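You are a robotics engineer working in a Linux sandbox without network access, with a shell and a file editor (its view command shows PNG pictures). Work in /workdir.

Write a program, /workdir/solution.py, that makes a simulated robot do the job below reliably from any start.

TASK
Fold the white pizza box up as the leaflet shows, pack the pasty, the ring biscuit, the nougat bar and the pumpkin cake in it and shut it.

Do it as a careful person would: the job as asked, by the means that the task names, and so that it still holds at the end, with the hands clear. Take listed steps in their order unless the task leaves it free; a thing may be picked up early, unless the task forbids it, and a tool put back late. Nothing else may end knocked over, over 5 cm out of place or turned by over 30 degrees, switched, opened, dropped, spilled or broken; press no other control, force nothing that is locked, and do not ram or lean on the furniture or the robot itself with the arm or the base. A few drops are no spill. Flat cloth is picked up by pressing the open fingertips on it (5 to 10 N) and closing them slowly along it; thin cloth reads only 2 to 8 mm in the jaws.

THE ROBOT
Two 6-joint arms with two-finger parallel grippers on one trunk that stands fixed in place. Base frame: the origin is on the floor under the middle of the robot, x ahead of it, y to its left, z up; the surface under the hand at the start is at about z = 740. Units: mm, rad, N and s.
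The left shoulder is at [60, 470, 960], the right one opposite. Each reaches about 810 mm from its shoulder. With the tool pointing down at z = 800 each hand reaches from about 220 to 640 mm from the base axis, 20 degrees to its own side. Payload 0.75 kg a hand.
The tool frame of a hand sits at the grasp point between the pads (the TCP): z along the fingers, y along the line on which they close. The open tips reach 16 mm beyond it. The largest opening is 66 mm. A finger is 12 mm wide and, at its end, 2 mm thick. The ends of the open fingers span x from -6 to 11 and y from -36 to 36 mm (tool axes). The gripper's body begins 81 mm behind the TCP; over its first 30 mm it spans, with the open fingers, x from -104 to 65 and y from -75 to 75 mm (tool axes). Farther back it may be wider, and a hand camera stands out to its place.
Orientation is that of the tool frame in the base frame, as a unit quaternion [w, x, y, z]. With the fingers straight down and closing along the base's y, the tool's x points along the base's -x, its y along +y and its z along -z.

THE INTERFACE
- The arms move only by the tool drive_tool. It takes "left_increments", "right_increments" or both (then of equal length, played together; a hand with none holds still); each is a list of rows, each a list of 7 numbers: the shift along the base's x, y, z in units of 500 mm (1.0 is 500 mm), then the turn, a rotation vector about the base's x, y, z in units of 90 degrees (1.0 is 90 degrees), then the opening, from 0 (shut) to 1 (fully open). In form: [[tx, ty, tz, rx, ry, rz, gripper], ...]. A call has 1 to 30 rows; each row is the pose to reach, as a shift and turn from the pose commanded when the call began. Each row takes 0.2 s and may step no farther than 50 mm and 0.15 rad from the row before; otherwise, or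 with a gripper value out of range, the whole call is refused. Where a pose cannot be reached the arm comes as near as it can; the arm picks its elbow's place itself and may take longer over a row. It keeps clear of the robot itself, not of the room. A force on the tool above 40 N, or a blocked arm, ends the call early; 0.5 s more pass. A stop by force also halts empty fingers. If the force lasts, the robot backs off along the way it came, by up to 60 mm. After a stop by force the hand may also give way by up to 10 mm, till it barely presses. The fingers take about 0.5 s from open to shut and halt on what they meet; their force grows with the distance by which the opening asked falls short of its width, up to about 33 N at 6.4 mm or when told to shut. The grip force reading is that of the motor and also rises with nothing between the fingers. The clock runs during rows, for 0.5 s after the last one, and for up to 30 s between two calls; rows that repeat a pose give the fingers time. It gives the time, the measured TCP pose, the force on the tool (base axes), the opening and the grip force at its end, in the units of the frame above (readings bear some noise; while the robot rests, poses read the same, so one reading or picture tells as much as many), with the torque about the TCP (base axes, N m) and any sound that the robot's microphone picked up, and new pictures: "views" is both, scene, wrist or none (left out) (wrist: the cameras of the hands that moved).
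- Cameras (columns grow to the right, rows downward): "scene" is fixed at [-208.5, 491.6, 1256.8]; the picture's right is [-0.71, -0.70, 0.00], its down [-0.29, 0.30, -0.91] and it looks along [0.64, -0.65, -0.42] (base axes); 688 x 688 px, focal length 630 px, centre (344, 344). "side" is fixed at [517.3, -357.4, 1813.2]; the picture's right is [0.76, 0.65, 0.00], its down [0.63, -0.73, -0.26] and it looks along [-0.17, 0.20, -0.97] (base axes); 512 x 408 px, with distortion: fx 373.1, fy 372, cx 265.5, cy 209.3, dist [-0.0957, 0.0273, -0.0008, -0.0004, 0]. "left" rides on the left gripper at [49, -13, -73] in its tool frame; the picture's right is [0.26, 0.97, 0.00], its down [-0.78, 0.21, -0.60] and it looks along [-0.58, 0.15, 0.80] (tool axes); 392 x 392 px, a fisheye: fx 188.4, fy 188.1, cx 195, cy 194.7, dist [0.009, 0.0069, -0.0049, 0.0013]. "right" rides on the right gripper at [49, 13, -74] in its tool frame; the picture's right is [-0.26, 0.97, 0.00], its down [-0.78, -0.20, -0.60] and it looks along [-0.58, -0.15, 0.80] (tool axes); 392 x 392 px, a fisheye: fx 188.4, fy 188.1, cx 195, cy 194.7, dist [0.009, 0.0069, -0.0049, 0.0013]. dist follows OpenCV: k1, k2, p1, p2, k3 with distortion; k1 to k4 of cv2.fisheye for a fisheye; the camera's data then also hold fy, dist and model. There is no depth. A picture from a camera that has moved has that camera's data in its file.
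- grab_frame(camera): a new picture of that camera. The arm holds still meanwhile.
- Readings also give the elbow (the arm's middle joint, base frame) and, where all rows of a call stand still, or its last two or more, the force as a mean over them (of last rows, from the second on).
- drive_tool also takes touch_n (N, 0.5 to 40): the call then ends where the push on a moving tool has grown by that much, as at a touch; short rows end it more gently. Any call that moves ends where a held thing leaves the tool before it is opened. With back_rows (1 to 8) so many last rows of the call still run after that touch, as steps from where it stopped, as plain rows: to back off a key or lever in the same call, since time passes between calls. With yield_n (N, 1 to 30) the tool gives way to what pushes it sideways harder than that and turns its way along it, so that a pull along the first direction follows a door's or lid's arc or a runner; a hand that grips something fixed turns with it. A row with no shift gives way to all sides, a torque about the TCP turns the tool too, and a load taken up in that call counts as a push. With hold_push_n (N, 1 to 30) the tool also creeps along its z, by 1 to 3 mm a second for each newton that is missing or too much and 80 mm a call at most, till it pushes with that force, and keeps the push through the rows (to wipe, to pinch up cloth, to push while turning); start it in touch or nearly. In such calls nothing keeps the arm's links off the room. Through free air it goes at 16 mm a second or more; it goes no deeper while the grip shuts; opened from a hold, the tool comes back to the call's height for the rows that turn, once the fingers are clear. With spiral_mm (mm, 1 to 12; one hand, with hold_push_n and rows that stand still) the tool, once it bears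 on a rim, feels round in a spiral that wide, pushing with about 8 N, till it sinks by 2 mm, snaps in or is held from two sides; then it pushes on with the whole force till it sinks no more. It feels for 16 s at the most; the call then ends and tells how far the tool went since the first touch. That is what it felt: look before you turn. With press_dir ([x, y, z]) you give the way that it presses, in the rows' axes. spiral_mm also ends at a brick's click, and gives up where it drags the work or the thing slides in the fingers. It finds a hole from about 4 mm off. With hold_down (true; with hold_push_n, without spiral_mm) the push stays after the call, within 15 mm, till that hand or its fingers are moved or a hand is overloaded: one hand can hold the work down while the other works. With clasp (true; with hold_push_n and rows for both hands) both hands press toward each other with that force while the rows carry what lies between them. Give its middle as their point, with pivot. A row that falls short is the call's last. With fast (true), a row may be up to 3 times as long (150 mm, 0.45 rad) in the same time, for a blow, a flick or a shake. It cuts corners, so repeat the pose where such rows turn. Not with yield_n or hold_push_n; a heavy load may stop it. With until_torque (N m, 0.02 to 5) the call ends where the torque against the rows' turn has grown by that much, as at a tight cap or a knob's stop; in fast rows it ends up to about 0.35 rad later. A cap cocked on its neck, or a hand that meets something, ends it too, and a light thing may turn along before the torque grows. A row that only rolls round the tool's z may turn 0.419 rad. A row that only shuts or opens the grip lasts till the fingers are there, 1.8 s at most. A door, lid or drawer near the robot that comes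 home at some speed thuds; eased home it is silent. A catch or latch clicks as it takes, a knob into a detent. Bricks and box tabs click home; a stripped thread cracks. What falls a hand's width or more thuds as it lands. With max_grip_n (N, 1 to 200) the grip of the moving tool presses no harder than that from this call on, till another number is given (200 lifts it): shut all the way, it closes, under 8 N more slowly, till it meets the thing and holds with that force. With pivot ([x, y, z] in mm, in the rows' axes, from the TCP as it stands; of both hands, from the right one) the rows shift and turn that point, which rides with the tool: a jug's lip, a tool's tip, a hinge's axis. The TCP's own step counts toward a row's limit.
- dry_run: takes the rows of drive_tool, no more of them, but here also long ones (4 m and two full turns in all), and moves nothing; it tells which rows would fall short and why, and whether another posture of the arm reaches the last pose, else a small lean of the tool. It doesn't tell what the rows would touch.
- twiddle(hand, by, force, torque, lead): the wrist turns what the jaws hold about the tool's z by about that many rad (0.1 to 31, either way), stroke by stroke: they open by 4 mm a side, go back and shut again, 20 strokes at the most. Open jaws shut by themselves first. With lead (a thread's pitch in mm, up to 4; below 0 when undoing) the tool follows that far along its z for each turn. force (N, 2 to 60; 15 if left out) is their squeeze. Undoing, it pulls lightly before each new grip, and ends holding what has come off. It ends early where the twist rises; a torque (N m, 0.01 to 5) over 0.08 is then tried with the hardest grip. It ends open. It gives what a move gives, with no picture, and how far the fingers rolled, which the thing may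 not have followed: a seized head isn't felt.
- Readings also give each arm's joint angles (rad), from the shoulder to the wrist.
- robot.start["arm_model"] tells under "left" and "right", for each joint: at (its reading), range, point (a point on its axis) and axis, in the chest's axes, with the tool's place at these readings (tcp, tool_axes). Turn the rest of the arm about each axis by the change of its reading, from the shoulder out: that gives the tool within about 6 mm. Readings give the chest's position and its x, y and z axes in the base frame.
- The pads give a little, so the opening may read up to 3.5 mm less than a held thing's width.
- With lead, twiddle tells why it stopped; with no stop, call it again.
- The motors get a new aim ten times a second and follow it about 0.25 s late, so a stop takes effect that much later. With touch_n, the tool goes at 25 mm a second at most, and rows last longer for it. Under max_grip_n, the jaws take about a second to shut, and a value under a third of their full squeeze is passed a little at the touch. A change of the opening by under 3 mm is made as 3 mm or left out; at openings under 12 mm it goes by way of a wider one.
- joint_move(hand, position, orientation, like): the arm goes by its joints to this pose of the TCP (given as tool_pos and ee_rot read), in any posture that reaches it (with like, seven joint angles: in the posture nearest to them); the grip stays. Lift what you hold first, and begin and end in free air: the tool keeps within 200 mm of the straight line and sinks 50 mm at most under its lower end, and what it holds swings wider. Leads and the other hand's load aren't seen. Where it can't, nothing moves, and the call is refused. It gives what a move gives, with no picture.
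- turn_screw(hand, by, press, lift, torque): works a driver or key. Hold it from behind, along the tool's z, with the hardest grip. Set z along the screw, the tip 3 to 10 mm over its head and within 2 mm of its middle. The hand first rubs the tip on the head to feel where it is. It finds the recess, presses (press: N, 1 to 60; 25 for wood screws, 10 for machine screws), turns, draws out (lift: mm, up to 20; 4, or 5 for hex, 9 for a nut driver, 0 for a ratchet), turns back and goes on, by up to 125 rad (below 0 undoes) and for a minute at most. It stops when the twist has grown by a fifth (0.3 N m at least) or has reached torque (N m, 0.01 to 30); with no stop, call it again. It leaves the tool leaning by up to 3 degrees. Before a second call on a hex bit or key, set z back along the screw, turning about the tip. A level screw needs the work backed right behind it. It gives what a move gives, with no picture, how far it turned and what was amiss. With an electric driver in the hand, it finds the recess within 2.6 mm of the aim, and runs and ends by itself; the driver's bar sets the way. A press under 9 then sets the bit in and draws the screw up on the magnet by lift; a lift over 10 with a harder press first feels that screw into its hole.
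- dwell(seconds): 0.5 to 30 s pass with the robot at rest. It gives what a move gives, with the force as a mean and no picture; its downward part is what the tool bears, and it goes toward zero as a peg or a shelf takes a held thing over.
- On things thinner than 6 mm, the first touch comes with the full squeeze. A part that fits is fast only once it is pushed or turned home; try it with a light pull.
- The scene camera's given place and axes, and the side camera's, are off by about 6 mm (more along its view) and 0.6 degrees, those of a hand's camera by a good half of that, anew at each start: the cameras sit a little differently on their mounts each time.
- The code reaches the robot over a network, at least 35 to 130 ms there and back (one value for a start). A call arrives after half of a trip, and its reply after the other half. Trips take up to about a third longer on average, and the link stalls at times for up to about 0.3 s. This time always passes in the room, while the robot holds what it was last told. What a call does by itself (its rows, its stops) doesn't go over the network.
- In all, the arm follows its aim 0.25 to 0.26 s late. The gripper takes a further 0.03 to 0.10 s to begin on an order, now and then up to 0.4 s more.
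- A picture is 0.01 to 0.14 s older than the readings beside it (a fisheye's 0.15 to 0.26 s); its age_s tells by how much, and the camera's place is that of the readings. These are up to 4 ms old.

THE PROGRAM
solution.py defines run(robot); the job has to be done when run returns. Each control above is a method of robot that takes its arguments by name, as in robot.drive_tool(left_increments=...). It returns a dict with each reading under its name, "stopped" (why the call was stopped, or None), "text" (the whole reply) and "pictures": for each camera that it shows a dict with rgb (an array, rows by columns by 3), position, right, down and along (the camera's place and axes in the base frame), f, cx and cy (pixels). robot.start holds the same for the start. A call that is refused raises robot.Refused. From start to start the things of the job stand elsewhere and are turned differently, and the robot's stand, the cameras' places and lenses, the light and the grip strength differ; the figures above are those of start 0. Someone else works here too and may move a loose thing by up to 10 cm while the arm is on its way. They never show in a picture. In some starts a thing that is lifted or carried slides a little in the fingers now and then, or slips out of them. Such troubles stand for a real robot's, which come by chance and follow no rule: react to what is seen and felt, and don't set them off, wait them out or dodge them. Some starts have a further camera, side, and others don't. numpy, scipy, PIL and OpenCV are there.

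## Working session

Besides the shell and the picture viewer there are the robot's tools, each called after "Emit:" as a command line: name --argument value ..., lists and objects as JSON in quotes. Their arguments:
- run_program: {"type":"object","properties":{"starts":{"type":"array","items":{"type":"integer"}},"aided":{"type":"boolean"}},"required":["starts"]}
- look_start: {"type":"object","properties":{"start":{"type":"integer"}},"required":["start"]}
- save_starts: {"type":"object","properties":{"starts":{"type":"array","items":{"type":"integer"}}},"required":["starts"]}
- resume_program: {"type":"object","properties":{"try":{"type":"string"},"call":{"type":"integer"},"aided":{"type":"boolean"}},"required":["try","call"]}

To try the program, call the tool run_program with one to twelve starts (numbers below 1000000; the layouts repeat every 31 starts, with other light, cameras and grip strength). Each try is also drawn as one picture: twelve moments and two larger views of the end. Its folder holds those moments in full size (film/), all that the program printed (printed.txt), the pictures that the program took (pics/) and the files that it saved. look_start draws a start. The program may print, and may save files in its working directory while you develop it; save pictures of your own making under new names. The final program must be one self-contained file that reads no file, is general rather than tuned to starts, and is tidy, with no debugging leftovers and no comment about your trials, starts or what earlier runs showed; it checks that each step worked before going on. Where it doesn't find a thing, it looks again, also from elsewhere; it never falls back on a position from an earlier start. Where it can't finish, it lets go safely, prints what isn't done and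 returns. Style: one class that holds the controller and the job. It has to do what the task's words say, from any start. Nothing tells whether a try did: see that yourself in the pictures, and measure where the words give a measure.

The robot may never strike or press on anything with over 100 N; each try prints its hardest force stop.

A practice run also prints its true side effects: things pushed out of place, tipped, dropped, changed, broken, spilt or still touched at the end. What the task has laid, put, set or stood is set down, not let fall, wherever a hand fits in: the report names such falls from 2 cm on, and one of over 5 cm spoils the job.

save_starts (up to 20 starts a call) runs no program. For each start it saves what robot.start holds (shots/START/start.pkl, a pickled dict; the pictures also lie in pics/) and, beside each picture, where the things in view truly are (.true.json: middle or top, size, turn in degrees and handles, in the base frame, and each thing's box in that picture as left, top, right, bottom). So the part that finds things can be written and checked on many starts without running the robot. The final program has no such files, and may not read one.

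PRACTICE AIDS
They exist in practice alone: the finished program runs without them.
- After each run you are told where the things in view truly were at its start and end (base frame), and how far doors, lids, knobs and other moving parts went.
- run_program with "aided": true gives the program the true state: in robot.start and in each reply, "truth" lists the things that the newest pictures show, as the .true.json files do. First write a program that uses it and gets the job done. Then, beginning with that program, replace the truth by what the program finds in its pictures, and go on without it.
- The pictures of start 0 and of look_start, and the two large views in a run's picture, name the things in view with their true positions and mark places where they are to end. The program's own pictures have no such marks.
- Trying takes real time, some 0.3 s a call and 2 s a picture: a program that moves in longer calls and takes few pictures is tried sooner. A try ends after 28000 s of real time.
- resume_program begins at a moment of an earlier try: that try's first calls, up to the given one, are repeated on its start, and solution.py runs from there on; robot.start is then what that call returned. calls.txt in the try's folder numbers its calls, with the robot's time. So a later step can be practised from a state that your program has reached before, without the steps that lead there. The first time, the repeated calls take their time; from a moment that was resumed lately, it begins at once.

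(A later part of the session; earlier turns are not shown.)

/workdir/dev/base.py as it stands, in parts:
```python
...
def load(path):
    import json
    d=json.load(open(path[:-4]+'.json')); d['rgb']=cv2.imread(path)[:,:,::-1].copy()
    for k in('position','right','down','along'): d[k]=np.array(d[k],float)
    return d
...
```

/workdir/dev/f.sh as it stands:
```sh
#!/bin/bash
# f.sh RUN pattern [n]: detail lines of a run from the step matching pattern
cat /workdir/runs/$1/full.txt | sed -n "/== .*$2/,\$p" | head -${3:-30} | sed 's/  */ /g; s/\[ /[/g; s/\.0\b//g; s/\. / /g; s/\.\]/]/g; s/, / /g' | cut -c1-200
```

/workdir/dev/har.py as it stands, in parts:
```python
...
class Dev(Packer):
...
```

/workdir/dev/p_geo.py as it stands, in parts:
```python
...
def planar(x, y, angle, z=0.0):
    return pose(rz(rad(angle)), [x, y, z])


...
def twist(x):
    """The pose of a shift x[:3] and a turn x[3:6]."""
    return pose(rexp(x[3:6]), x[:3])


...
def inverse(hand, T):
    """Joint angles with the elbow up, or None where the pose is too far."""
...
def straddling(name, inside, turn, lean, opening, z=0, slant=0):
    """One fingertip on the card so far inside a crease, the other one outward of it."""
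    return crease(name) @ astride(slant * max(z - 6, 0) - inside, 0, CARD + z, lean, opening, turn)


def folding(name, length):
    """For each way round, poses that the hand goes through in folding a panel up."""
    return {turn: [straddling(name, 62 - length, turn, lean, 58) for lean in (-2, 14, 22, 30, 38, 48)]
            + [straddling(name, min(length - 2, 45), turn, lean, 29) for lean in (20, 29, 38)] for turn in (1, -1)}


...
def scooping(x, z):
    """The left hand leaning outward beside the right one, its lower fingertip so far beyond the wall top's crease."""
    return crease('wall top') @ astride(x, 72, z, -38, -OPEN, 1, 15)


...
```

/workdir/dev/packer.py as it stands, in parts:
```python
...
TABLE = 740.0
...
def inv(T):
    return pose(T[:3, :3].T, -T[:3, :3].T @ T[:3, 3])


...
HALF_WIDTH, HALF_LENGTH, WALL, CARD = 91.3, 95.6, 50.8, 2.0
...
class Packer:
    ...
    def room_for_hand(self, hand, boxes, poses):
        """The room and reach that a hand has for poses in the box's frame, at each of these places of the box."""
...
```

Emit:
run_program --starts '[1,5,8,22,30,7,13,24]' --aided true

```text
start 1: the program ran to its end; ended at 1766 s after 774 calls; force stops 0; side effects: none; picture: runs/094_start1/film.png
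truly, at the start (base frame, mm): white pizza box middle [369.0, -197.0, 741.0], turned 172.0 degrees; pasty middle [497.0, 80.0, 754.0], turned -160.0 degrees; white pizza box inside top [369.0, -199.0, 742.0], turned 172.0 degrees; ring biscuit middle [487.0, 157.0, 753.0], turned -164.0 degrees; nougat bar middle [452.0, 218.0, 753.0], turned -167.0 degrees; pumpkin cake middle [446.0, 276.0, 754.0], turned -162.0 degrees; white pizza box front wall middle [385.0, -77.0, 741.0], turned to -0.0 degrees (shut 90.0, open 0.0); white pizza box wall top middle [389.0, -49.0, 741.0], turned to -0.0 degrees (shut 90.0, open 0.0); white pizza box right front ear middle [270.0, -61.0, 741.0], turned to -0.0 degrees (shut 90.0, open 0.0); white pizza box inner wall middle [393.0, -22.0, 741.0], turned to 0.0 degrees (shut 90.0, open 0.0); baking sheet middle [470.0, 175.0, 744.0], turned -164.0 degrees; white pizza box right side middle [253.0, -181.0, 741.0], turned to 0.0 degrees (shut 90.0, open 0.0); white pizza box left front ear middle [501.0, -92.0, 741.0], turned to -0.0 degrees (shut 90.0, open 0.0); white pizza box left side middle [484.0, -213.0, 741.0], turned to 0.0 degrees (shut 90.0, open 0.0); white pizza box back wall middle [352.0, -317.0, 741.0], turned to -0.0 degrees (shut 90.0, open 0.0); white pizza box right back ear middle [237.0, -301.0, 741.0], turned to 0.0 degrees (shut 90.0, open 0.0)
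truly, at the end (base frame, mm): white pizza box middle [404.0, -190.0, 741.0], turned -175.0 degrees; pasty middle [444.0, -230.0, 753.0], turned 94.0 degrees; white pizza box inside top [404.0, -191.0, 742.0], turned -175.0 degrees; ring biscuit middle [375.0, -160.0, 751.0], turned 156.0 degrees; nougat bar middle [375.0, -236.0, 751.0], turned 95.0 degrees; pumpkin cake middle [438.0, -152.0, 752.0], turned -85.0 degrees; white pizza box lid middle [407.0, -220.0, 848.0], turned to 59.4 degrees (shut 90.0, open 0.0); white pizza box back wall middle [413.0, -288.0, 766.0], turned to 82.5 degrees (shut 90.0, open 0.0); white pizza box right back ear middle [349.0, -288.0, 767.0], turned to 89.1 degrees (shut 90.0, open 0.0); white pizza box left back ear middle [476.0, -277.0, 766.0], turned to 89.2 degrees (shut 90.0, open 0.0); white pizza box right lid wing middle [319.0, -212.0, 834.0], turned to 90.0 degrees (shut 90.0, open 0.0); white pizza box left lid wing middle [491.0, -197.0, 834.0], turned to 94.7 degrees (shut 90.0, open 0.0); white pizza box lid flap middle [400.0, -138.0, 886.0], turned to 97.5 degrees (shut 90.0, open 0.0); white pizza box right side middle [313.0, -198.0, 767.0], turned to 89.4 degrees (shut 90.0, open 0.0); white pizza box left side middle [495.0, -182.0, 767.0], turned to 89.7 degrees (shut 90.0, open 0.0); box leaflet middle [626.0, -268.0, 873.0], turned -93.0 degrees
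truly, parts that move: white pizza box front wall turns from 90 (shut) to 0 (open) degrees: -0 at the start, -0.1 to 90.8 on the way, 89.4 at the end; white pizza box wall top turns from 90 (shut) to 0 (open) degrees: -0 at the start, -0 to 150 on the way, 90.1 at the end; white pizza box right front ear turns from 90 (shut) to 0 (open) degrees: -0 at the start, -3.9 to 150.9 on the way, 89.6 at the end; white pizza box inner wall turns from 90 (shut) to 0 (open) degrees: 0 at the start, 0 to 106.3 on the way, 89.1 at the end; white pizza box right side turns from 90 (shut) to 0 (open) degrees: 0 at the start, 0 to 137.7 on the way, 89.4 at the end; white pizza box left front ear turns from 90 (shut) to 0 (open) degrees: -0 at the start, -3.2 to 146.6 on the way, 89.6 at the end; white pizza box left side turns from 90 (shut) to 0 (open) degrees: 0 at the start, 0 to 137.3 on the way, 89.7 at the end; white pizza box back wall turns from 90 (shut) to 0 (open) degrees: -0 at the start, -2.7 to 90.7 on the way, 82.5 at the end

start 5: the program ran to its end; ended at 1891 s after 811 calls; force stops 0; side effects: none; picture: runs/094_start5/film.png
truly, at the start (base frame, mm): white pizza box middle [442.0, -278.0, 741.0], turned 165.0 degrees; pasty middle [562.0, 67.0, 754.0], turned -94.0 degrees; white pizza box inside top [442.0, -279.0, 742.0], turned 165.0 degrees; ring biscuit middle [488.0, 89.0, 753.0], turned -98.0 degrees; nougat bar middle [418.0, 81.0, 753.0], turned -101.0 degrees; pumpkin cake middle [362.0, 98.0, 754.0], turned -96.0 degrees; white pizza box right side middle [329.0, -248.0, 741.0], turned to 0.0 degrees (shut 90.0, open 0.0); white pizza box right front ear middle [361.0, -130.0, 741.0], turned to -0.0 degrees (shut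 90.0, open 0.0); white pizza box front wall middle [473.0, -161.0, 741.0], turned to -0.0 degrees (shut 90.0, open 0.0); white pizza box wall top middle [480.0, -134.0, 741.0], turned to -0.0 degrees (shut 90.0, open 0.0); white pizza box right back ear middle [299.0, -365.0, 741.0], turned to 0.0 degrees (shut 90.0, open 0.0); white pizza box inner wall middle [487.0, -107.0, 741.0], turned to 0.0 degrees (shut 90.0, open 0.0); white pizza box back wall middle [411.0, -395.0, 741.0], turned to -0.0 degrees (shut 90.0, open 0.0); baking sheet middle [464.0, 80.0, 744.0], turned -98.0 degrees; white pizza box left side middle [555.0, -308.0, 741.0], turned to 0.0 degrees (shut 90.0, open 0.0); white pizza box left front ear middle [586.0, -190.0, 741.0], turned to -0.0 degrees (shut 90.0, open 0.0)
truly, at the end (base frame, mm): white pizza box middle [402.0, -191.0, 741.0], turned -175.0 degrees; pasty middle [440.0, -230.0, 753.0], turned -84.0 degrees; white pizza box inside top [402.0, -192.0, 742.0], turned -175.0 degrees; ring biscuit middle [371.0, -157.0, 751.0], turned -124.0 degrees; nougat bar middle [369.0, -234.0, 751.0], turned -85.0 degrees; pumpkin cake middle [434.0, -150.0, 752.0], turned 95.0 degrees; white pizza box lid middle [405.0, -219.0, 846.0], turned to 60.2 degrees (shut 90.0, open 0.0); white pizza box back wall middle [411.0, -289.0, 766.0], turned to 82.8 degrees (shut 90.0, open 0.0); white pizza box right back ear middle [347.0, -289.0, 767.0], turned to 89.3 degrees (shut 90.0, open 0.0); white pizza box left back ear middle [474.0, -278.0, 767.0], turned to 89.2 degrees (shut 90.0, open 0.0); white pizza box right lid wing middle [316.0, -213.0, 832.0], turned to 89.6 degrees (shut 90.0, open 0.0); white pizza box left lid wing middle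 [488.0, -197.0, 833.0], turned to 96.4 degrees (shut 90.0, open 0.0); white pizza box lid flap middle [397.0, -136.0, 883.0], turned to 96.9 degrees (shut 90.0, open 0.0); white pizza box right side middle [311.0, -199.0, 767.0], turned to 89.5 degrees (shut 90.0, open 0.0); white pizza box left side middle [493.0, -182.0, 767.0], turned to 89.6 degrees (shut 90.0, open 0.0); white pizza box wall top middle [394.0, -98.0, 792.0], turned to 90.5 degrees (shut 90.0, open 0.0)
truly, parts that move: white pizza box right side turns from 90 (shut) to 0 (open) degrees: 0 at the start, 0 to 136.8 on the way, 89.5 at the end; white pizza box right front ear turns from 90 (shut) to 0 (open) degrees: -0 at the start, -2.3 to 150.6 on the way, 89.6 at the end; white pizza box front wall turns from 90 (shut) to 0 (open) degrees: -0 at the start, -0.1 to 90.6 on the way, 89.4 at the end; white pizza box wall top turns from 90 (shut) to 0 (open) degrees: -0 at the start, -0 to 146.9 on the way, 90.5 at the end; white pizza box right back ear turns from 90 (shut) to 0 (open) degrees: 0 at the start, -2.3 to 156.7 on the way, 89.3 at the end; white pizza box inner wall turns from 90 (shut) to 0 (open) degrees: 0 at the start, -0.1 to 104.6 on the way, 88.7 at the end; white pizza box back wall turns from 90 (shut) to 0 (open) degrees: -0 at the start, -2.9 to 90.8 on the way, 82.8 at the end; white pizza box left side turns from 90 (shut) to 0 (open) degrees: 0 at the start, 0 to 141.5 on the way, 89.6 at the end

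start 8: the program ran to its end; ended at 2123 s after 905 calls; force stops 1, the hardest at 44 N; side effects: none; picture: runs/094_start8/film.png
truly, at the start (base frame, mm): white pizza box middle [334.0, -201.0, 741.0], turned 165.0 degrees; pasty middle [378.0, 140.0, 754.0], turned -159.0 degrees; white pizza box inside top [334.0, -203.0, 742.0], turned 165.0 degrees; ring biscuit middle [368.0, 217.0, 753.0], turned -163.0 degrees; nougat bar middle [331.0, 277.0, 753.0], turned -166.0 degrees; pumpkin cake middle [324.0, 336.0, 754.0], turned -161.0 degrees; white pizza box front wall middle [365.0, -84.0, 741.0], turned to -0.0 degrees (shut 90.0, open 0.0); white pizza box wall top middle [372.0, -57.0, 741.0], turned to -0.0 degrees (shut 90.0, open 0.0); white pizza box inner wall middle [379.0, -30.0, 741.0], turned to 0.0 degrees (shut 90.0, open 0.0); white pizza box right front ear middle [252.0, -54.0, 741.0], turned to -0.0 degrees (shut 90.0, open 0.0); baking sheet middle [350.0, 235.0, 744.0], turned -163.0 degrees; white pizza box left front ear middle [477.0, -113.0, 741.0], turned to -0.0 degrees (shut 90.0, open 0.0); white pizza box right side middle [221.0, -172.0, 741.0], turned to 0.0 degrees (shut 90.0, open 0.0); white pizza box left side middle [447.0, -231.0, 741.0], turned to 0.0 degrees (shut 90.0, open 0.0); white pizza box back wall middle [303.0, -318.0, 741.0], turned to -0.0 degrees (shut 90.0, open 0.0); white pizza box right back ear middle [191.0, -288.0, 741.0], turned to 0.0 degrees (shut 90.0, open 0.0)
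truly, at the end (base frame, mm): white pizza box middle [343.0, -80.0, 741.0], turned -170.0 degrees; pasty middle [383.0, -116.0, 753.0], turned -80.0 degrees; white pizza box inside top [344.0, -82.0, 742.0], turned -170.0 degrees; ring biscuit middle [311.0, -45.0, 751.0], turned 161.0 degrees; nougat bar middle [316.0, -130.0, 751.0], turned -80.0 degrees; pumpkin cake middle [371.0, -41.0, 752.0], turned -80.0 degrees; white pizza box lid middle [349.0, -108.0, 845.0], turned to 60.8 degrees (shut 90.0, open 0.0); white pizza box back wall middle [361.0, -177.0, 766.0], turned to 83.0 degrees (shut 90.0, open 0.0); white pizza box left back ear middle [423.0, -160.0, 767.0], turned to 89.2 degrees (shut 90.0, open 0.0); white pizza box right back ear middle [297.0, -183.0, 767.0], turned to 89.4 degrees (shut 90.0, open 0.0); white pizza box left lid wing middle [430.0, -78.0, 831.0], turned to 96.3 degrees (shut 90.0, open 0.0); white pizza box right lid wing middle [260.0, -109.0, 831.0], turned to 90.5 degrees (shut 90.0, open 0.0); white pizza box lid flap middle [333.0, -25.0, 881.0], turned to 96.6 degrees (shut 90.0, open 0.0); white pizza box left side middle [433.0, -64.0, 767.0], turned to 89.6 degrees (shut 90.0, open 0.0); white pizza box right side middle [253.0, -97.0, 767.0], turned to 89.5 degrees (shut 90.0, open 0.0); white pizza box wall top middle [327.0, 11.0, 792.0], turned to 87.6 degrees (shut 90.0, open 0.0)
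truly, parts that move: white pizza box front wall turns from 90 (shut) to 0 (open) degrees: -0 at the start, -0.1 to 90.5 on the way, 89.5 at the end; white pizza box wall top turns from 90 (shut) to 0 (open) degrees: -0 at the start, -0 to 143.9 on the way, 87.6 at the end; white pizza box inner wall turns from 90 (shut) to 0 (open) degrees: 0 at the start, 0 to 106.4 on the way, 91.5 at the end; white pizza box right front ear turns from 90 (shut) to 0 (open) degrees: -0 at the start, -10.8 to 151.9 on the way, 89.6 at the end; white pizza box left front ear turns from 90 (shut) to 0 (open) degrees: -0 at the start, -4.1 to 148.2 on the way, 89.6 at the end; white pizza box right side turns from 90 (shut) to 0 (open) degrees: 0 at the start, 0 to 141.1 on the way, 89.5 at the end; white pizza box left side turns from 90 (shut) to 0 (open) degrees: 0 at the start, 0 to 138.2 on the way, 89.6 at the end; white pizza box back wall turns from 90 (shut) to 0 (open) degrees: -0 at the start, -2.7 to 90.8 on the way, 83 at the end

start 22: the program ran to its end; ended at 824 s after 338 calls; force stops 0; side effects: none; picture: runs/094_start22/film.png
truly, at the start (base frame, mm): white pizza box middle [320.0, -169.0, 741.0], turned 173.0 degrees; pasty middle [456.0, 209.0, 754.0], turned -68.0 degrees; white pizza box inside top [319.0, -171.0, 742.0], turned 173.0 degrees; ring biscuit middle [379.0, 197.0, 753.0], turned -72.0 degrees; nougat bar middle [321.0, 158.0, 753.0], turned -75.0 degrees; pumpkin cake middle [262.0, 150.0, 754.0], turned -70.0 degrees; white pizza box front wall middle [334.0, -49.0, 741.0], turned to -0.0 degrees (shut 90.0, open 0.0); white pizza box wall top middle [337.0, -21.0, 741.0], turned to -0.0 degrees (shut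 90.0, open 0.0); baking sheet middle [362.0, 178.0, 744.0], turned -72.0 degrees; white pizza box inner wall middle [341.0, 6.0, 741.0], turned to 0.0 degrees (shut 90.0, open 0.0); white pizza box left front ear middle [450.0, -62.0, 741.0], turned to -0.0 degrees (shut 90.0, open 0.0); white pizza box left side middle [435.0, -183.0, 741.0], turned to 0.0 degrees (shut 90.0, open 0.0); white pizza box right front ear middle [219.0, -34.0, 741.0], turned to -0.0 degrees (shut 90.0, open 0.0); white pizza box right side middle [204.0, -155.0, 741.0], turned to 0.0 degrees (shut 90.0, open 0.0); white pizza box back wall middle [305.0, -289.0, 741.0], turned to -0.0 degrees (shut 90.0, open 0.0); white pizza box left back ear middle [421.0, -302.0, 741.0], turned to 0.0 degrees (shut 90.0, open 0.0)
truly, at the end (base frame, mm): white pizza box middle [410.0, -269.0, 741.0], turned 175.0 degrees; pasty middle [456.0, 209.0, 754.0], turned -68.0 degrees; white pizza box inside top [410.0, -270.0, 743.0], turned 175.0 degrees; ring biscuit middle [379.0, 197.0, 753.0], turned -72.0 degrees; nougat bar middle [321.0, 158.0, 753.0], turned -75.0 degrees; pumpkin cake middle [262.0, 150.0, 754.0], turned -70.0 degrees; white pizza box inner wall middle [425.0, -93.0, 741.0], turned to -0.0 degrees (shut 90.0, open 0.0); white pizza box left front ear middle [490.0, -180.0, 775.0], turned to 85.2 degrees (shut 90.0, open 0.0); white pizza box wall top middle [422.0, -120.0, 741.0], turned to 0.4 degrees (shut 90.0, open 0.0); white pizza box front wall middle [420.0, -148.0, 741.0], turned to -0.0 degrees (shut 90.0, open 0.0); white pizza box right front ear middle [353.0, -170.0, 770.0], turned to 88.4 degrees (shut 90.0, open 0.0); white pizza box left side middle [510.0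, -277.0, 765.0], turned to 70.2 degrees (shut 90.0, open 0.0); box leaflet middle [667.0, -127.0, 873.0], turned -83.0 degrees; white pizza box right side middle [316.0, -261.0, 766.0], turned to 83.6 degrees (shut 90.0, open 0.0); white pizza box left back ear middle [476.0, -369.0, 774.0], turned to 86.7 degrees (shut 90.0, open 0.0); white pizza box right back ear middle [336.0, -359.0, 769.0], turned to 82.9 degrees (shut 90.0, open 0.0)
truly, parts that move: white pizza box front wall turns from 90 (shut) to 0 (open) degrees: -0 at the start, -0.1 to 0.1 on the way, -0 at the end; white pizza box wall top turns from 90 (shut) to 0 (open) degrees: -0 at the start, -0 to 0.5 on the way, 0.4 at the end; white pizza box inner wall turns from 90 (shut) to 0 (open) degrees: 0 at the start, 0 to 0 on the way, -0 at the end; white pizza box left front ear turns from 90 (shut) to 0 (open) degrees: -0 at the start, -3.2 to 147.1 on the way, 85.2 at the end; white pizza box left side turns from 90 (shut) to 0 (open) degrees: 0 at the start, 0 to 137.3 on the way, 70.2 at the end; white pizza box right front ear turns from 90 (shut) to 0 (open) degrees: -0 at the start, -9.9 to 152 on the way, 88.4 at the end; white pizza box right side turns from 90 (shut) to 0 (open) degrees: 0 at the start, 0 to 140.7 on the way, 83.6 at the end; white pizza box back wall turns from 90 (shut) to 0 (open) degrees: -0 at the start, -0 to -0 on the way, 0 at the end

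start 30: the program ran to its end; ended at 1969 s after 840 calls; force stops 2, the hardest at 42 N; side effects: none; picture: runs/094_start30/film.png
truly, at the start (base frame, mm): white pizza box middle [329.0, -325.0, 741.0], turned 156.0 degrees; pasty middle [337.0, 61.0, 754.0], turned 99.0 degrees; white pizza box inside top [329.0, -326.0, 742.0], turned 156.0 degrees; ring biscuit middle [415.0, 55.0, 753.0], turned 95.0 degrees; nougat bar middle [481.0, 79.0, 753.0], turned 92.0 degrees; pumpkin cake middle [540.0, 74.0, 754.0], turned 97.0 degrees; box leaflet middle [654.0, -363.0, 873.0], turned -102.0 degrees; baking sheet middle [436.0, 69.0, 744.0], turned 95.0 degrees; white pizza box left side middle [436.0, -372.0, 741.0], turned to 0.0 degrees (shut 90.0, open 0.0); white pizza box left front ear middle [485.0, -260.0, 741.0], turned to -0.0 degrees (shut 90.0, open 0.0); white pizza box left back ear middle [387.0, -482.0, 741.0], turned to 0.0 degrees (shut 90.0, open 0.0); white pizza box front wall middle [378.0, -214.0, 741.0], turned to -0.0 degrees (shut 90.0, open 0.0); white pizza box back wall middle [280.0, -435.0, 741.0], turned to -0.0 degrees (shut 90.0, open 0.0); white pizza box inner wall middle [401.0, -163.0, 741.0], turned to -0.0 degrees (shut 90.0, open 0.0); white pizza box wall top middle [390.0, -188.0, 741.0], turned to -0.0 degrees (shut 90.0, open 0.0); white pizza box right front ear middle [272.0, -166.0, 741.0], turned to -0.0 degrees (shut 90.0, open 0.0)
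truly, at the end (base frame, mm): white pizza box middle [402.0, -196.0, 741.0], turned -175.0 degrees; pasty middle [438.0, -234.0, 753.0], turned -84.0 degrees; white pizza box inside top [402.0, -198.0, 742.0], turned -175.0 degrees; ring biscuit middle [373.0, -165.0, 751.0], turned 73.0 degrees; nougat bar middle [371.0, -244.0, 751.0], turned 95.0 degrees; pumpkin cake middle [435.0, -160.0, 752.0], turned 94.0 degrees; white pizza box lid middle [404.0, -226.0, 847.0], turned to 60.0 degrees (shut 90.0, open 0.0); white pizza box back wall middle [410.0, -295.0, 766.0], turned to 82.7 degrees (shut 90.0, open 0.0); white pizza box left back ear middle [473.0, -284.0, 766.0], turned to 89.2 degrees (shut 90.0, open 0.0); white pizza box right back ear middle [346.0, -294.0, 767.0], turned to 89.1 degrees (shut 90.0, open 0.0); white pizza box left lid wing middle [488.0, -204.0, 833.0], turned to 96.7 degrees (shut 90.0, open 0.0); white pizza box right lid wing middle [316.0, -217.0, 833.0], turned to 90.1 degrees (shut 90.0, open 0.0); white pizza box lid flap middle [398.0, -143.0, 884.0], turned to 97.4 degrees (shut 90.0, open 0.0); white pizza box left side middle [493.0, -189.0, 767.0], turned to 89.7 degrees (shut 90.0, open 0.0); white pizza box right side middle [311.0, -204.0, 767.0], turned to 89.4 degrees (shut 90.0, open 0.0); box leaflet middle [654.0, -363.0, 873.0], turned -102.0 degrees
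truly, parts that move: white pizza box left side turns from 90 (shut) to 0 (open) degrees: 0 at the start, 0 to 138.4 on the way, 89.7 at the end; white pizza box left front ear turns from 90 (shut) to 0 (open) degrees: -0 at the start, -5.3 to 147 on the way, 89.6 at the end; white pizza box left back ear turns from 90 (shut) to 0 (open) degrees: 0 at the start, -5.3 to 169.7 on the way, 89.2 at the end; white pizza box front wall turns from 90 (shut) to 0 (open) degrees: -0 at the start, -0.1 to 90.7 on the way, 89.5 at the end; white pizza box back wall turns from 90 (shut) to 0 (open) degrees: -0 at the start, -2.8 to 90.7 on the way, 82.7 at the end; white pizza box inner wall turns from 90 (shut) to 0 (open) degrees: -0 at the start, -0 to 103.8 on the way, 92.3 at the end; white pizza box wall top turns from 90 (shut) to 0 (open) degrees: -0 at the start, -0 to 146.1 on the way, 86.8 at the end; white pizza box right front ear turns from 90 (shut) to 0 (open) degrees: -0 at the start, -0.1 to 150 on the way, 89.6 at the end

start 7: the program ran to its end; ended at 1901 s after 800 calls; force stops 0; side effects: none; picture: runs/094_start7/film.png
truly, at the start (base frame, mm): white pizza box middle [332.0, -183.0, 741.0], turned 167.0 degrees; pasty middle [558.0, 190.0, 754.0], turned 9.0 degrees; white pizza box inside top [332.0, -185.0, 742.0], turned 167.0 degrees; ring biscuit middle [552.0, 112.0, 753.0], turned 5.0 degrees; nougat bar middle [576.0, 46.0, 753.0], turned 2.0 degrees; pumpkin cake middle [571.0, -12.0, 754.0], turned 7.0 degrees; white pizza box right side middle [219.0, -157.0, 741.0], turned to -0.0 degrees (shut 90.0, open 0.0); white pizza box front wall middle [359.0, -65.0, 741.0], turned to -0.0 degrees (shut 90.0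, open 0.0); white pizza box wall top middle [365.0, -38.0, 741.0], turned to -0.0 degrees (shut 90.0, open 0.0); white pizza box right front ear middle [246.0, -38.0, 741.0], turned to -0.0 degrees (shut 90.0, open 0.0); white pizza box back wall middle [305.0, -301.0, 741.0], turned to -0.0 degrees (shut 90.0, open 0.0); white pizza box left side middle [446.0, -209.0, 741.0], turned to 0.0 degrees (shut 90.0, open 0.0); white pizza box inner wall middle [372.0, -11.0, 741.0], turned to -0.0 degrees (shut 90.0, open 0.0); white pizza box right back ear middle [192.0, -275.0, 741.0], turned to 0.0 degrees (shut 90.0, open 0.0); white pizza box left front ear middle [473.0, -90.0, 741.0], turned to -0.0 degrees (shut 90.0, open 0.0); white pizza box left back ear middle [419.0, -326.0, 741.0], turned to 0.0 degrees (shut 90.0, open 0.0)
truly, at the end (base frame, mm): white pizza box middle [405.0, -189.0, 741.0], turned -175.0 degrees; pasty middle [445.0, -226.0, 753.0], turned -86.0 degrees; white pizza box inside top [405.0, -191.0, 742.0], turned -175.0 degrees; ring biscuit middle [378.0, -150.0, 751.0], turned -8.0 degrees; nougat bar middle [392.0, -221.0, 751.0], turned -93.0 degrees; pumpkin cake middle [449.0, -148.0, 752.0], turned -90.0 degrees; white pizza box lid middle [407.0, -218.0, 846.0], turned to 60.2 degrees (shut 90.0, open 0.0); white pizza box back wall middle [413.0, -288.0, 766.0], turned to 82.8 degrees (shut 90.0, open 0.0); white pizza box right back ear middle [349.0, -287.0, 767.0], turned to 89.5 degrees (shut 90.0, open 0.0); white pizza box left back ear middle [476.0, -277.0, 766.0], turned to 89.6 degrees (shut 90.0, open 0.0); white pizza box left lid wing middle [490.0, -196.0, 833.0], turned to 96.7 degrees (shut 90.0, open 0.0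); white pizza box right lid wing middle [319.0, -211.0, 833.0], turned to 89.8 degrees (shut 90.0, open 0.0); white pizza box lid flap middle [400.0, -135.0, 883.0], turned to 94.9 degrees (shut 90.0, open 0.0); white pizza box right side middle [313.0, -197.0, 767.0], turned to 89.5 degrees (shut 90.0, open 0.0); white pizza box left side middle [496.0, -182.0, 767.0], turned to 89.8 degrees (shut 90.0, open 0.0); white pizza box wall top middle [397.0, -97.0, 792.0], turned to 88.5 degrees (shut 90.0, open 0.0)
truly, parts that move: white pizza box right side turns from 90 (shut) to 0 (open) degrees: -0 at the start, -0 to 135.6 on the way, 89.5 at the end; white pizza box front wall turns from 90 (shut) to 0 (open) degrees: -0 at the start, -0 to 90.9 on the way, 89.4 at the end; white pizza box wall top turns from 90 (shut) to 0 (open) degrees: -0 at the start, -0 to 148.7 on the way, 88.5 at the end; white pizza box right front ear turns from 90 (shut) to 0 (open) degrees: -0 at the start, -1.2 to 150.3 on the way, 89.6 at the end; white pizza box back wall turns from 90 (shut) to 0 (open) degrees: -0 at the start, -2.5 to 90.9 on the way, 82.8 at the end; white pizza box left side turns from 90 (shut) to 0 (open) degrees: 0 at the start, 0 to 137.3 on the way, 89.8 at the end; white pizza box inner wall turns from 90 (shut) to 0 (open) degrees: -0 at the start, -0 to 106.8 on the way, 90.6 at the end; white pizza box right back ear turns from 90 (shut) to 0 (open) degrees: 0 at the start, -1.2 to 155.3 on the way, 89.5 at the end

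start 13: the program ran to its end; ended at 253 s after 117 calls; force stops 0; side effects: none; picture: runs/094_start13/film.png
truly, at the start (base frame, mm): white pizza box middle [500.0, -231.0, 741.0], turned -163.0 degrees; pasty middle [502.0, 205.0, 754.0], turned 94.0 degrees; white pizza box inside top [501.0, -232.0, 742.0], turned -163.0 degrees; ring biscuit middle [578.0, 193.0, 753.0], turned 90.0 degrees; nougat bar middle [646.0, 211.0, 753.0], turned 87.0 degrees; pumpkin cake middle [704.0, 201.0, 754.0], turned 92.0 degrees; white pizza box right front ear middle [354.0, -147.0, 741.0], turned to -0.0 degrees (shut 90.0, open 0.0); white pizza box inner wall middle [449.0, -61.0, 741.0], turned to 0.0 degrees (shut 90.0, open 0.0); white pizza box wall top middle [457.0, -88.0, 741.0], turned to -0.0 degrees (shut 90.0, open 0.0); white pizza box front wall middle [465.0, -115.0, 741.0], turned to -0.0 degrees (shut 90.0, open 0.0); white pizza box right side middle [388.0, -264.0, 741.0], turned to 0.0 degrees (shut 90.0, open 0.0); white pizza box left front ear middle [577.0, -81.0, 741.0], turned to -0.0 degrees (shut 90.0, open 0.0); white pizza box left side middle [612.0, -197.0, 741.0], turned to 0.0 degrees (shut 90.0, open 0.0); white pizza box right back ear middle [423.0, -379.0, 741.0], turned to 0.0 degrees (shut 90.0, open 0.0); white pizza box back wall middle [535.0, -347.0, 741.0], turned to -0.0 degrees (shut 90.0, open 0.0)
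truly, at the end (base frame, mm): white pizza box middle [503.0, -230.0, 741.0], turned -163.0 degrees; pasty middle [502.0, 205.0, 754.0], turned 94.0 degrees; white pizza box inside top [503.0, -232.0, 742.0], turned -163.0 degrees; ring biscuit middle [578.0, 193.0, 753.0], turned 90.0 degrees; nougat bar middle [646.0, 211.0, 753.0], turned 87.0 degrees; pumpkin cake middle [704.0, 201.0, 754.0], turned 92.0 degrees; white pizza box right side middle [395.0, -263.0, 754.0], turned to 30.9 degrees (shut 90.0, open 0.0); white pizza box right back ear middle [430.0, -378.0, 754.0], turned to 0.0 degrees (shut 90.0, open 0.0); white pizza box right front ear middle [360.0, -146.0, 754.0], turned to 0.0 degrees (shut 90.0, open 0.0); white pizza box back wall middle [538.0, -346.0, 741.0], turned to 0.0 degrees (shut 90.0, open 0.0); white pizza box front wall middle [468.0, -114.0, 741.0], turned to 0.0 degrees (shut 90.0, open 0.0); white pizza box wall top middle [460.0, -88.0, 741.0], turned to -0.0 degrees (shut 90.0, open 0.0); white pizza box inner wall middle [452.0, -61.0, 741.0], turned to -0.0 degrees (shut 90.0, open 0.0); white pizza box left side middle [615.0, -196.0, 741.0], turned to 0.0 degrees (shut 90.0, open 0.0); white pizza box right lid wing middle [470.0, -492.0, 741.0], turned to 0.2 degrees (shut 90.0, open 0.0); white pizza box left back ear middle [649.0, -312.0, 741.0], turned to 0.0 degrees (shut 90.0, open 0.0)
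truly, parts that move: white pizza box right front ear turns from 90 (shut) to 0 (open) degrees: -0 at the start, -0 to -0 on the way, 0 at the end; white pizza box inner wall turns from 90 (shut) to 0 (open) degrees: 0 at the start, 0 to 0 on the way, -0 at the end; white pizza box wall top turns from 90 (shut) to 0 (open) degrees: -0 at the start, -0 to -0 on the way, -0 at the end; white pizza box front wall turns from 90 (shut) to 0 (open) degrees: -0 at the start, -0 to -0 on the way, 0 at the end; white pizza box right side turns from 90 (shut) to 0 (open) degrees: 0 at the start, 0 to 65.8 on the way, 30.9 at the end; white pizza box left front ear turns from 90 (shut) to 0 (open) degrees: -0 at the start, -0 to -0 on the way, 0 at the end; white pizza box left side turns from 90 (shut) to 0 (open) degrees: 0 at the start, 0 to 0 on the way, 0 at the end; white pizza box right back ear turns from 90 (shut) to 0 (open) degrees: 0 at the start, 0 to 0 on the way, 0 at the end

start 24: the program ran to its end; ended at 773 s after 318 calls; force stops 0; side effects: none; picture: runs/094_start24/film.png
truly, at the start (base frame, mm): white pizza box middle [376.0, -110.0, 741.0], turned 145.0 degrees; pasty middle [524.0, 226.0, 754.0], turned -74.0 degrees; white pizza box inside top [375.0, -111.0, 742.0], turned 145.0 degrees; ring biscuit middle [447.0, 221.0, 753.0], turned -78.0 degrees; nougat bar middle [384.0, 189.0, 753.0], turned -81.0 degrees; pumpkin cake middle [325.0, 186.0, 754.0], turned -76.0 degrees; baking sheet middle [428.0, 204.0, 744.0], turned -78.0 degrees; white pizza box right side middle [280.0, -43.0, 741.0], turned to 0.0 degrees (shut 90.0, open 0.0); white pizza box back wall middle [307.0, -209.0, 741.0], turned to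 -0.0 degrees (shut 90.0, open 0.0); white pizza box right back ear middle [212.0, -142.0, 741.0], turned to 0.0 degrees (shut 90.0, open 0.0); white pizza box front wall middle [445.0, -11.0, 741.0], turned to -0.0 degrees (shut 90.0, open 0.0); white pizza box left side middle [472.0, -177.0, 741.0], turned to -0.0 degrees (shut 90.0, open 0.0); white pizza box right front ear middle [351.0, 57.0, 741.0], turned to -0.0 degrees (shut 90.0, open 0.0); white pizza box wall top middle [461.0, 12.0, 741.0], turned to -0.0 degrees (shut 90.0, open 0.0); white pizza box left back ear middle [402.0, -275.0, 741.0], turned to 0.0 degrees (shut 90.0, open 0.0); white pizza box inner wall middle [477.0, 35.0, 741.0], turned to -0.0 degrees (shut 90.0, open 0.0)
truly, at the end (base frame, mm): white pizza box middle [407.0, -270.0, 741.0], turned 176.0 degrees; pasty middle [524.0, 226.0, 754.0], turned -74.0 degrees; white pizza box inside top [407.0, -272.0, 743.0], turned 176.0 degrees; ring biscuit middle [447.0, 221.0, 753.0], turned -78.0 degrees; nougat bar middle [384.0, 189.0, 753.0], turned -81.0 degrees; pumpkin cake middle [325.0, 186.0, 754.0], turned -76.0 degrees; white pizza box inner wall middle [420.0, -94.0, 742.0], turned to -0.0 degrees (shut 90.0, open 0.0); white pizza box wall top middle [418.0, -122.0, 741.0], turned to 0.5 degrees (shut 90.0, open 0.0); white pizza box left front ear middle [485.0, -181.0, 774.0], turned to 85.8 degrees (shut 90.0, open 0.0); white pizza box front wall middle [416.0, -150.0, 741.0], turned to -0.0 degrees (shut 90.0, open 0.0); white pizza box right front ear middle [349.0, -172.0, 770.0], turned to 88.5 degrees (shut 90.0, open 0.0); white pizza box left side middle [506.0, -277.0, 765.0], turned to 71.8 degrees (shut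 90.0, open 0.0); white pizza box right side middle [313.0, -264.0, 766.0], turned to 82.7 degrees (shut 90.0, open 0.0); box leaflet middle [699.0, -168.0, 873.0], turned -104.0 degrees; white pizza box left back ear middle [473.0, -370.0, 774.0], turned to 86.1 degrees (shut 90.0, open 0.0); white pizza box right back ear middle [334.0, -361.0, 770.0], turned to 83.5 degrees (shut 90.0, open 0.0)
truly, parts that move: white pizza box right side turns from 90 (shut) to 0 (open) degrees: 0 at the start, 0 to 138.7 on the way, 82.7 at the end; white pizza box back wall turns from 90 (shut) to 0 (open) degrees: -0 at the start, -0 to 0.2 on the way, -0 at the end; white pizza box right back ear turns from 90 (shut) to 0 (open) degrees: 0 at the start, -5.8 to 143.5 on the way, 83.5 at the end; white pizza box front wall turns from 90 (shut) to 0 (open) degrees: -0 at the start, -0.1 to 0.1 on the way, -0 at the end; white pizza box left side turns from 90 (shut) to 0 (open) degrees: -0 at the start, -0 to 139 on the way, 71.8 at the end; white pizza box right front ear turns from 90 (shut) to 0 (open) degrees: -0 at the start, -5.8 to 152.2 on the way, 88.5 at the end; white pizza box wall top turns from 90 (shut) to 0 (open) degrees: -0 at the start, -0 to 0.5 on the way, 0.5 at the end; white pizza box left back ear turns from 90 (shut) to 0 (open) degrees: 0 at the start, -6.5 to 148.1 on the way, 86.1 at the end
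```

```bash
cd /workdir; for s in 13 22 24; do echo "-- $s"; tail -4 runs/094_start$s/out.txt | cut -c1-150; done; for s in 1 5 7 8 30; do echo "-- $s"; grep -E "again|STOP.*F at|Pry|CreTop|RolInn|FolLidFla|tray" runs/094_start$s/out.txt | cut -c1-120; done; dev/f.sh 094_start22 prying 12;  dev/f.sh 094_start1 prying 12
```

```text
-- 13
again 89 the right hand can not reach [ 426. -251.  769.]
again 103 the right hand can not reach [ 429. -255.  769.]
again 114 the right hand can not reach [ 430. -255.  769.]
TROUBLE 117 the right hand can not reach [ 430. -255.  769.] ['attempt', 'fold', 'stroke', 'follow', 'solve']
-- 22
again 303 the left hand can not reach [346. -46. 826.]
again 318 the left hand can not reach [346. -47. 825.]
again 334 the left hand can not reach [344. -56. 808.]
TROUBLE 338 the left hand can not reach [344. -56. 808.] ['attempt', 'pry', 'line', 'follow', 'solve']
-- 24
again 298 the left hand can not reach [343. -54. 808.]
TEXT 299 left hand : row 9 (row 9: the arm would meet the other arm; short by 14.0 mm and 0.0 rad)
again 314 the left hand can not reach [342. -56. 808.]
TROUBLE 318 the left hand can not reach [342. -56. 808.] ['attempt', 'pry', 'line', 'follow', 'solve']
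-- 1
# PryTopOfFroWalUp 306 t707 F-0 A37 B1
# CreTopOfFroWal 333 t772 F0 A86 B2
# RolInnWalOve 445 t1004 Ls89 Rs89 Lf90 Rf90 F90 A86 B93
# FolLidFlaIn 626 t1448 K-0 L0 Lw95 Rw96 P98
-- 5
# PryTopOfFroWalUp 282 t686 F-0 A36 B1
# CreTopOfFroWal 309 t753 F0 A86 B2
# RolInnWalOve 432 t1024 Ls89 Rs89 Lf90 Rf90 F90 A85 B94
# FolLidFlaIn 635 t1506 K-0 L0 Lw96 Rw96 P97
tray [464.3  84.9 740. ] [-41.9  33.6] [422.4 118.6] [426.0, 113.0, 744.0] -98.0
tray [422.4 118.6 740. ] [ 41.9 -33.6] [464.3  84.9] [465.0, 79.0, 744.0] -98.0
-- 7
# PryTopOfFroWalUp 299 t725 F-0 A37 B1
# CreTopOfFroWal 327 t792 F0 A87 B2
# RolInnWalOve 433 t1027 Ls89 Rs89 Lf90 Rf90 F90 A84 B95
# FolLidFlaIn 627 t1495 K-0 L0 Lw97 Rw94 P98
tray [563.9  93.4 740. ] [-59.   95.7] [505.9 179.2] [507.0, 182.0, 744.0] 7.0
tray [505.9 179.2 740. ] [ 59.  -95.7] [564.9  83.5] [568.0, 93.0, 744.0] 11.0
-- 8
again 373 there is no room to work at the box
again 416 there is no room to work at the box
# PryTopOfFroWalUp 443 t1069 F0 A34 B1
# CreTopOfFroWal 471 t1138 F0 A83 B2
STOP 510 row 2 (right hand): F at 44 N 
again 510 the right hand was held up
# RolInnWalOve 579 t1357 Ls89 Rs89 Lf90 Rf90 F90 A86 B94
# FolLidFlaIn 768 t1821 K-0 L0 Lw96 Rw96 P97
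-- 30
STOP 91 row 2 (right hand): F at 40 N 
again 91 the right hand was held up
STOP 158 row 2 (right hand): F at 42 N 
again 158 the right hand was held up
# PryTopOfFroWalUp 325 t781 F-0 A35 B1
# CreTopOfFroWal 361 t870 F0 A85 B2
# RolInnWalOve 468 t1104 Ls89 Rs89 Lf90 Rf90 F90 A83 B96
# FolLidFlaIn 654 t1568 K-0 L0 Lw97 Rw95 P98
tray [527.5 133.6 740. ] [-34.7 125.3] [398.6 198.6] [440.0, 152.0, 744.0] 120.0
again 732 the left hand can not reach [ 378. -117.  758.]
tray [420.6 180.8 740. ] [  34.7 -125.3] [433.3  73.4] [476.0, 44.0, 744.0] 119.0
== prying the top of the front wall up
move [398 -196] 4 [410 -268] -5 right side
again 303 the left hand can not reach [346 -46 826]
again 318 the left hand can not reach [346 -47 825]
again 334 the left hand can not reach [344 -56 808]
TROUBLE 338 the left hand can not reach [344 -56 808] ['attempt' 'pry' 'line' 'follow' 'solve']
== prying the top of the front wall up
move [399 -217] -10 [400 -280] -5 right side
close 62 [-6.8 -21.6 2.5] [54.6 -21.6 0.4] g 61.4 8.6 F [4 6 17] F-0 A1 B0 box [398.9 -280.1] -4
roll 12 61.2 [-7.2 -21.8 2.6] [52.3 -21.8 15.1] g 60.8 7.7 F [2 2 17] F-0 A9 B9 box [398.9 -280 ] -4
under [-4.2 78.4 45.8] [48.2 68.3 7.1] g 65.9 0 F [-1 5 -6] F-0 A9 B9 box [399 -280] -4
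scoop 40 17 [-4.8 79.6 48.3] [47.6 68.8 9.9] g 65.9 0 F [-1 2 -4] F-0 A12 B10 box [399.9 -281.5] -4
scoop 38 24 [-5.1 80.8 50.5] [47.5 70 12.3] g 65.9 0.1 F [0 -0 -5] F-0 A13 B11 box [399.9 -281.5] -4
scoop 31 32 [-11.5 79.9 59.3] [41.2 69.3 21.1] g 65.9 0 F [-2 7 -1] F-0 A22 B14 box [399.9 -281.5] -4
scoop 22 38 [-22.1 79.7 73.1] [30.1 68.7 34.4] g 65.9 0.1 F [-4 9 -1] F-0 A40 B14 box [399.9 -281.5] -4
scoop 11 42 [-34.7 80 80.3] [17.3 68.7 41.6] g 65.9 0 F [-5 10 1] F-0 A58 B14 box [399.9 -281.5] -4
scoop 3 44 [-43.2 79.8 82.8] [8.8 68.4 44 ] g 65.9 0 F [-5 10 2] F-0 A70 B13 box [399.9 -281.5] -4
# PryTopOfFroWalUp 306 t707 F-0 A37 B1
```

```bash
cd /workdir; for s in 1 30; do dev/f.sh 094_start$s "shutting" 16 | tail -n +2 | sed 's/Lw.*Rw[0-9?]*//'; done
```

```text
move [326 -100] 16 [400 -196] 5 front wall
swung [-44.3 1.1 74.9] [2.1 1.2 28.1] g 65.9 0 F [-2 -0 0] K91 L62  P98 box [401 -197.3] 5
ramp [-6.4 -20.6 58.2] [-6.4 19.1 57.9] g 39.7 0 F [-3 2 1] K91 L62  P98 box [401 -197.7] 5
69 [-46.1 2 71.9] [0.3 2.2 25.1] g 65.9 0 F [-4 -2 4] K91 L66  P98 box [401 -197] 5
66 [-45.9 2.2 69.6] [0.5 2.4 22.8] g 65.9 0 F [-5 -2 4] K91 L69  P98 box [401 -196.7] 5
63 [-46 2.4 68.3] [0.3 2.9 21.4] g 65.9 0 F [-4 -4 8] K91 L70  P98 box [401 -196] 5
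60 [-45.9 2.5 67.9] [0.1 3.1 20.8] g 65.9 0.3 F [-6 -5 13] K91 L70  P98 box [402 -195.3] 5
57 [-45.8 2.4 68.1] [0.3 3.4 20.6] g 66.2 0.2 F [-10 -5 19] K90 L70  P98 box [403 -194.3] 5
54 [-45.6 2.1 67.9] [0.3 3.3 20.3] g 66.2 0.2 F [-10 -8 21] K90 L71  P98 box [404 -193.7] 5
51 [-45.2 2.7 67.5] [0.6 4 19.7] g 66.2 0.4 F [-9 -7 23] K90 L71  P100 box [404 -193] 5
left away [23.2 22.1 83.3] [23.2 -17.6 83.5] g 39.7 0.2 F [2 -2 -2] K90 L87  P98 box [404 -192.7] 5
pressed [-48.4 -3.1 50.5] [8.7 -2.9 17.7] g 65.9 0 F [-3 -4 11] K91 L92  P98 box [404 -190] 5
# ShuLid 774 t1766 K82 L59  P98
swung [-44.3 -0.1 74.1] [2.5 -0.5 27.5] g 66 0 F [-1 -1 1] K91 L64  P98 box [400.3 -200 ] 5
ramp [-6.2 21.4 58.1] [-5.9 -20.3 58.1] g 41.7 0.4 F [-2 2 -0] K91 L64  P98 box [400.3 -200 ] 5
69 [-46.2 0.8 71 ] [0.6 1 24.5] g 66 0.1 F [-4 -1 5] K91 L68  P98 box [400.7 -199.3] 5
66 [-46 1.5 68.5] [0.8 1.7 22 ] g 66 0 F [-5 -2 5] K91 L71  P98 box [400.7 -198.3] 5
63 [-45.6 1.2 68.3] [1.1 1.5 21.6] g 66 0.2 F [-6 -3 9] K91 L71  P98 box [401 -197.7] 5
60 [-45.7 1.5 68.5] [0.8 2.2 21.6] g 66 0.1 F [-7 -4 15] K91 L71  P98 box [401.7 -197 ] 5
57 [-45.1 0.6 61.2] [1.5 0.6 14.4] g 66 0 F [-3 -1 4] K90 L81  P110 box [402 -196.3] 5
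54 [-45 0.6 58.5] [1.6 0.9 11.7] g 66 0.2 F [-4 -3 8] K89 L84  P121 box [402 -196.3] 5
left away [24.9 23.4 82.4] [25 -18.3 82.4] g 41.7 0 F [3 -4 -2] K89 L87  P98 box [402 -196.3] 5
pressed [-52.7 -2.9 50.7] [4.5 -2.8 17.8] g 66 0.1 F [-2 -4 13] K91 L92  P98 box [402 -196.3] 5
# ShuLid 840 t1969 K83 L60  P97
```

```bash
cd /workdir
cd dev; cat > t19.py <<'E'
from har import *
import pickle,glob
class R: start={}; Refused=Exception
def raw(c,h,T):
    e=c.errors[h];q=inverse(h,inv(twist(e[6:12]))@T);return None if q is None else (q-e[:6])[2:].round(2).tolist()
for run,box in (('094_start22',(410,-269,-5)),('094_start24',(407,-270,-4)),('094_start1',(399,-280,-4))):
    S=pickle.load(open(f'../runs/{run}/states.pkl','rb')); ks=sorted(S)
    c=Dev(R,(run,ks[6])); B=planar(*box,TABLE)
    print(run,[raw(c,'left',B@scooping(*s)) for s in ((120,130),(95,70),(75,45),(42,6),(3,44))])
run='094_start13';S=pickle.load(open(f'../runs/{run}/states.pkl','rb'));c=Dev(R,(run,sorted(S)[0]));B=planar(503,-230,17,TABLE)
for t in (1,-1): print(t,[raw(c,'right',B@straddling('right side',15,t,l,55)) for l in (-2,14,22,26,30,34,38,44,48)],c.room_for_hand('right',B[None],folding('right side',WALL)[t]))
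E
python3 t19.py; cd ..; grep -B3 -A3 "again 732" runs/094_start30/full.txt | cut -c1-170;  grep -E "^move|again" runs/094_start8/out.txt | cut -c1-100
```

```text
094_start22 [[1.64, 0.56, 0.47, -2.88], [1.59, 0.69, 0.36, -2.99], [1.51, 0.69, 0.34, -2.97], [1.35, 0.64, 0.32, -2.89], [1.15, 0.35, 0.46, -2.56]]
094_start24 [[1.68, 0.64, 0.42, -2.8], [1.63, 0.78, 0.32, -2.92], [1.55, 0.79, 0.29, -2.91], [1.39, 0.73, 0.27, -2.83], [1.19, 0.41, 0.41, -2.47]]
094_start1 [[1.64, 0.44, 0.42, -2.66], [1.58, 0.55, 0.31, -2.76], [1.5, 0.54, 0.29, -2.73], [1.33, 0.47, 0.28, -2.64], [1.11, 0.21, 0.44, -2.34]]
1 [[1.9, -0.06, 0.69, 1.85], [1.62, 0.01, 1.11, 1.78], [1.46, 0.03, 1.32, 1.77], [1.38, 0.04, 1.42, 1.76], [1.3, 0.05, 1.52, 1.76], [1.21, 0.05, 1.63, 1.76], [1.11, 0.06, 1.73, 1.76], [0.95, 0.08, 1.9, 1.76], [0.83, 0.09, 2.01, 1.77]] [9.5]
-1 [[1.89, -0.06, 0.7, -1.27], [1.61, 0.01, 1.11, -1.35], [1.46, 0.03, 1.32, -1.37], [1.38, 0.04, 1.42, -1.37], [1.29, 0.05, 1.53, -1.37], [1.2, 0.06, 1.63, -1.38], [1.1, 0.07, 1.74, -1.37], [0.94, 0.08, 1.9, -1.37], [0.82, 0.1, 2.02, -1.36]] [8.6]
== packing the pasty
pasty gripped tip [352.  111.5 747.9] lean 26 g 34.2 2.8 F [ 2. -3. -0.] [353.0, 107.0, 754.0] 123.0 0  inbox [ 45.5 191.1  14. ]
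over tip [ 378.9 -126.6  815.8] lean 26 g 34.2 3.0 F [-3.  5. -1.] [378.0, -122.0, 822.0] -81.0 0  inbox [ 32.  -38.9  82. ]
again 732 the left hand can not reach [ 378. -117.  758.]
pasty gripped tip [ 381.9 -125.3  747.5] lean 30 g 33.0 2.7 F [-2.  3. -0.] [381.0, -121.0, 753.0] -80.0 0  inbox [ 35.1 -38.4  13. ]
over tip [ 380.5 -126.   816.2] lean 30 g 33.3 3.7 F [ 2. -4. -1.] [380.0, -122.0, 821.0] -81.0 0  inbox [ 33.9 -39.2  81. ]
left tip [ 380.4 -125.4  815.7] lean 30 g 41.1 0.1 F [ 5. -8. -1.] [379.0, -123.0, 753.0] -80.0 0  inbox [ 32.8 -40.   13. ]
move [ 323. -202.] -14 [ 400. -196.] -14 None
move [ 397. -203.] -17 [ 370. -208.] -15 left side
move [ 372. -211.] -14 [ 370. -208.] -15 left side
move [ 372. -209.] -14 [ 370. -208.] -15 left side
move [ 370. -210.] -15 [ 370. -208.] -15 left side
move [ 369. -210.] -15 [ 370. -208.] -15 left side
again 373 there is no room to work at the box
move [ 371. -209.] -14 [ 370. -208.] -15 left side
move [ 368. -208.] -14 [ 370. -208.] -15 left side
move [ 370. -207.] -14 [ 370. -208.] -15 left side
move [ 370. -210.] -15 [ 370. -208.] -15 left side
again 416 there is no room to work at the box
move [ 369. -208.] -14 [ 370. -208.] -15 left side
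move [ 370. -207.] -14 [ 370. -208.] -15 left side
again 510 the right hand was held up
move [ 351. -230.] -14 [ 440. -136.] -15 left side
move [ 431. -141.] -16 [ 400. -196.] 5 right side
move [ 398. -189.] 4 [340. -88.] 10 front wall
```

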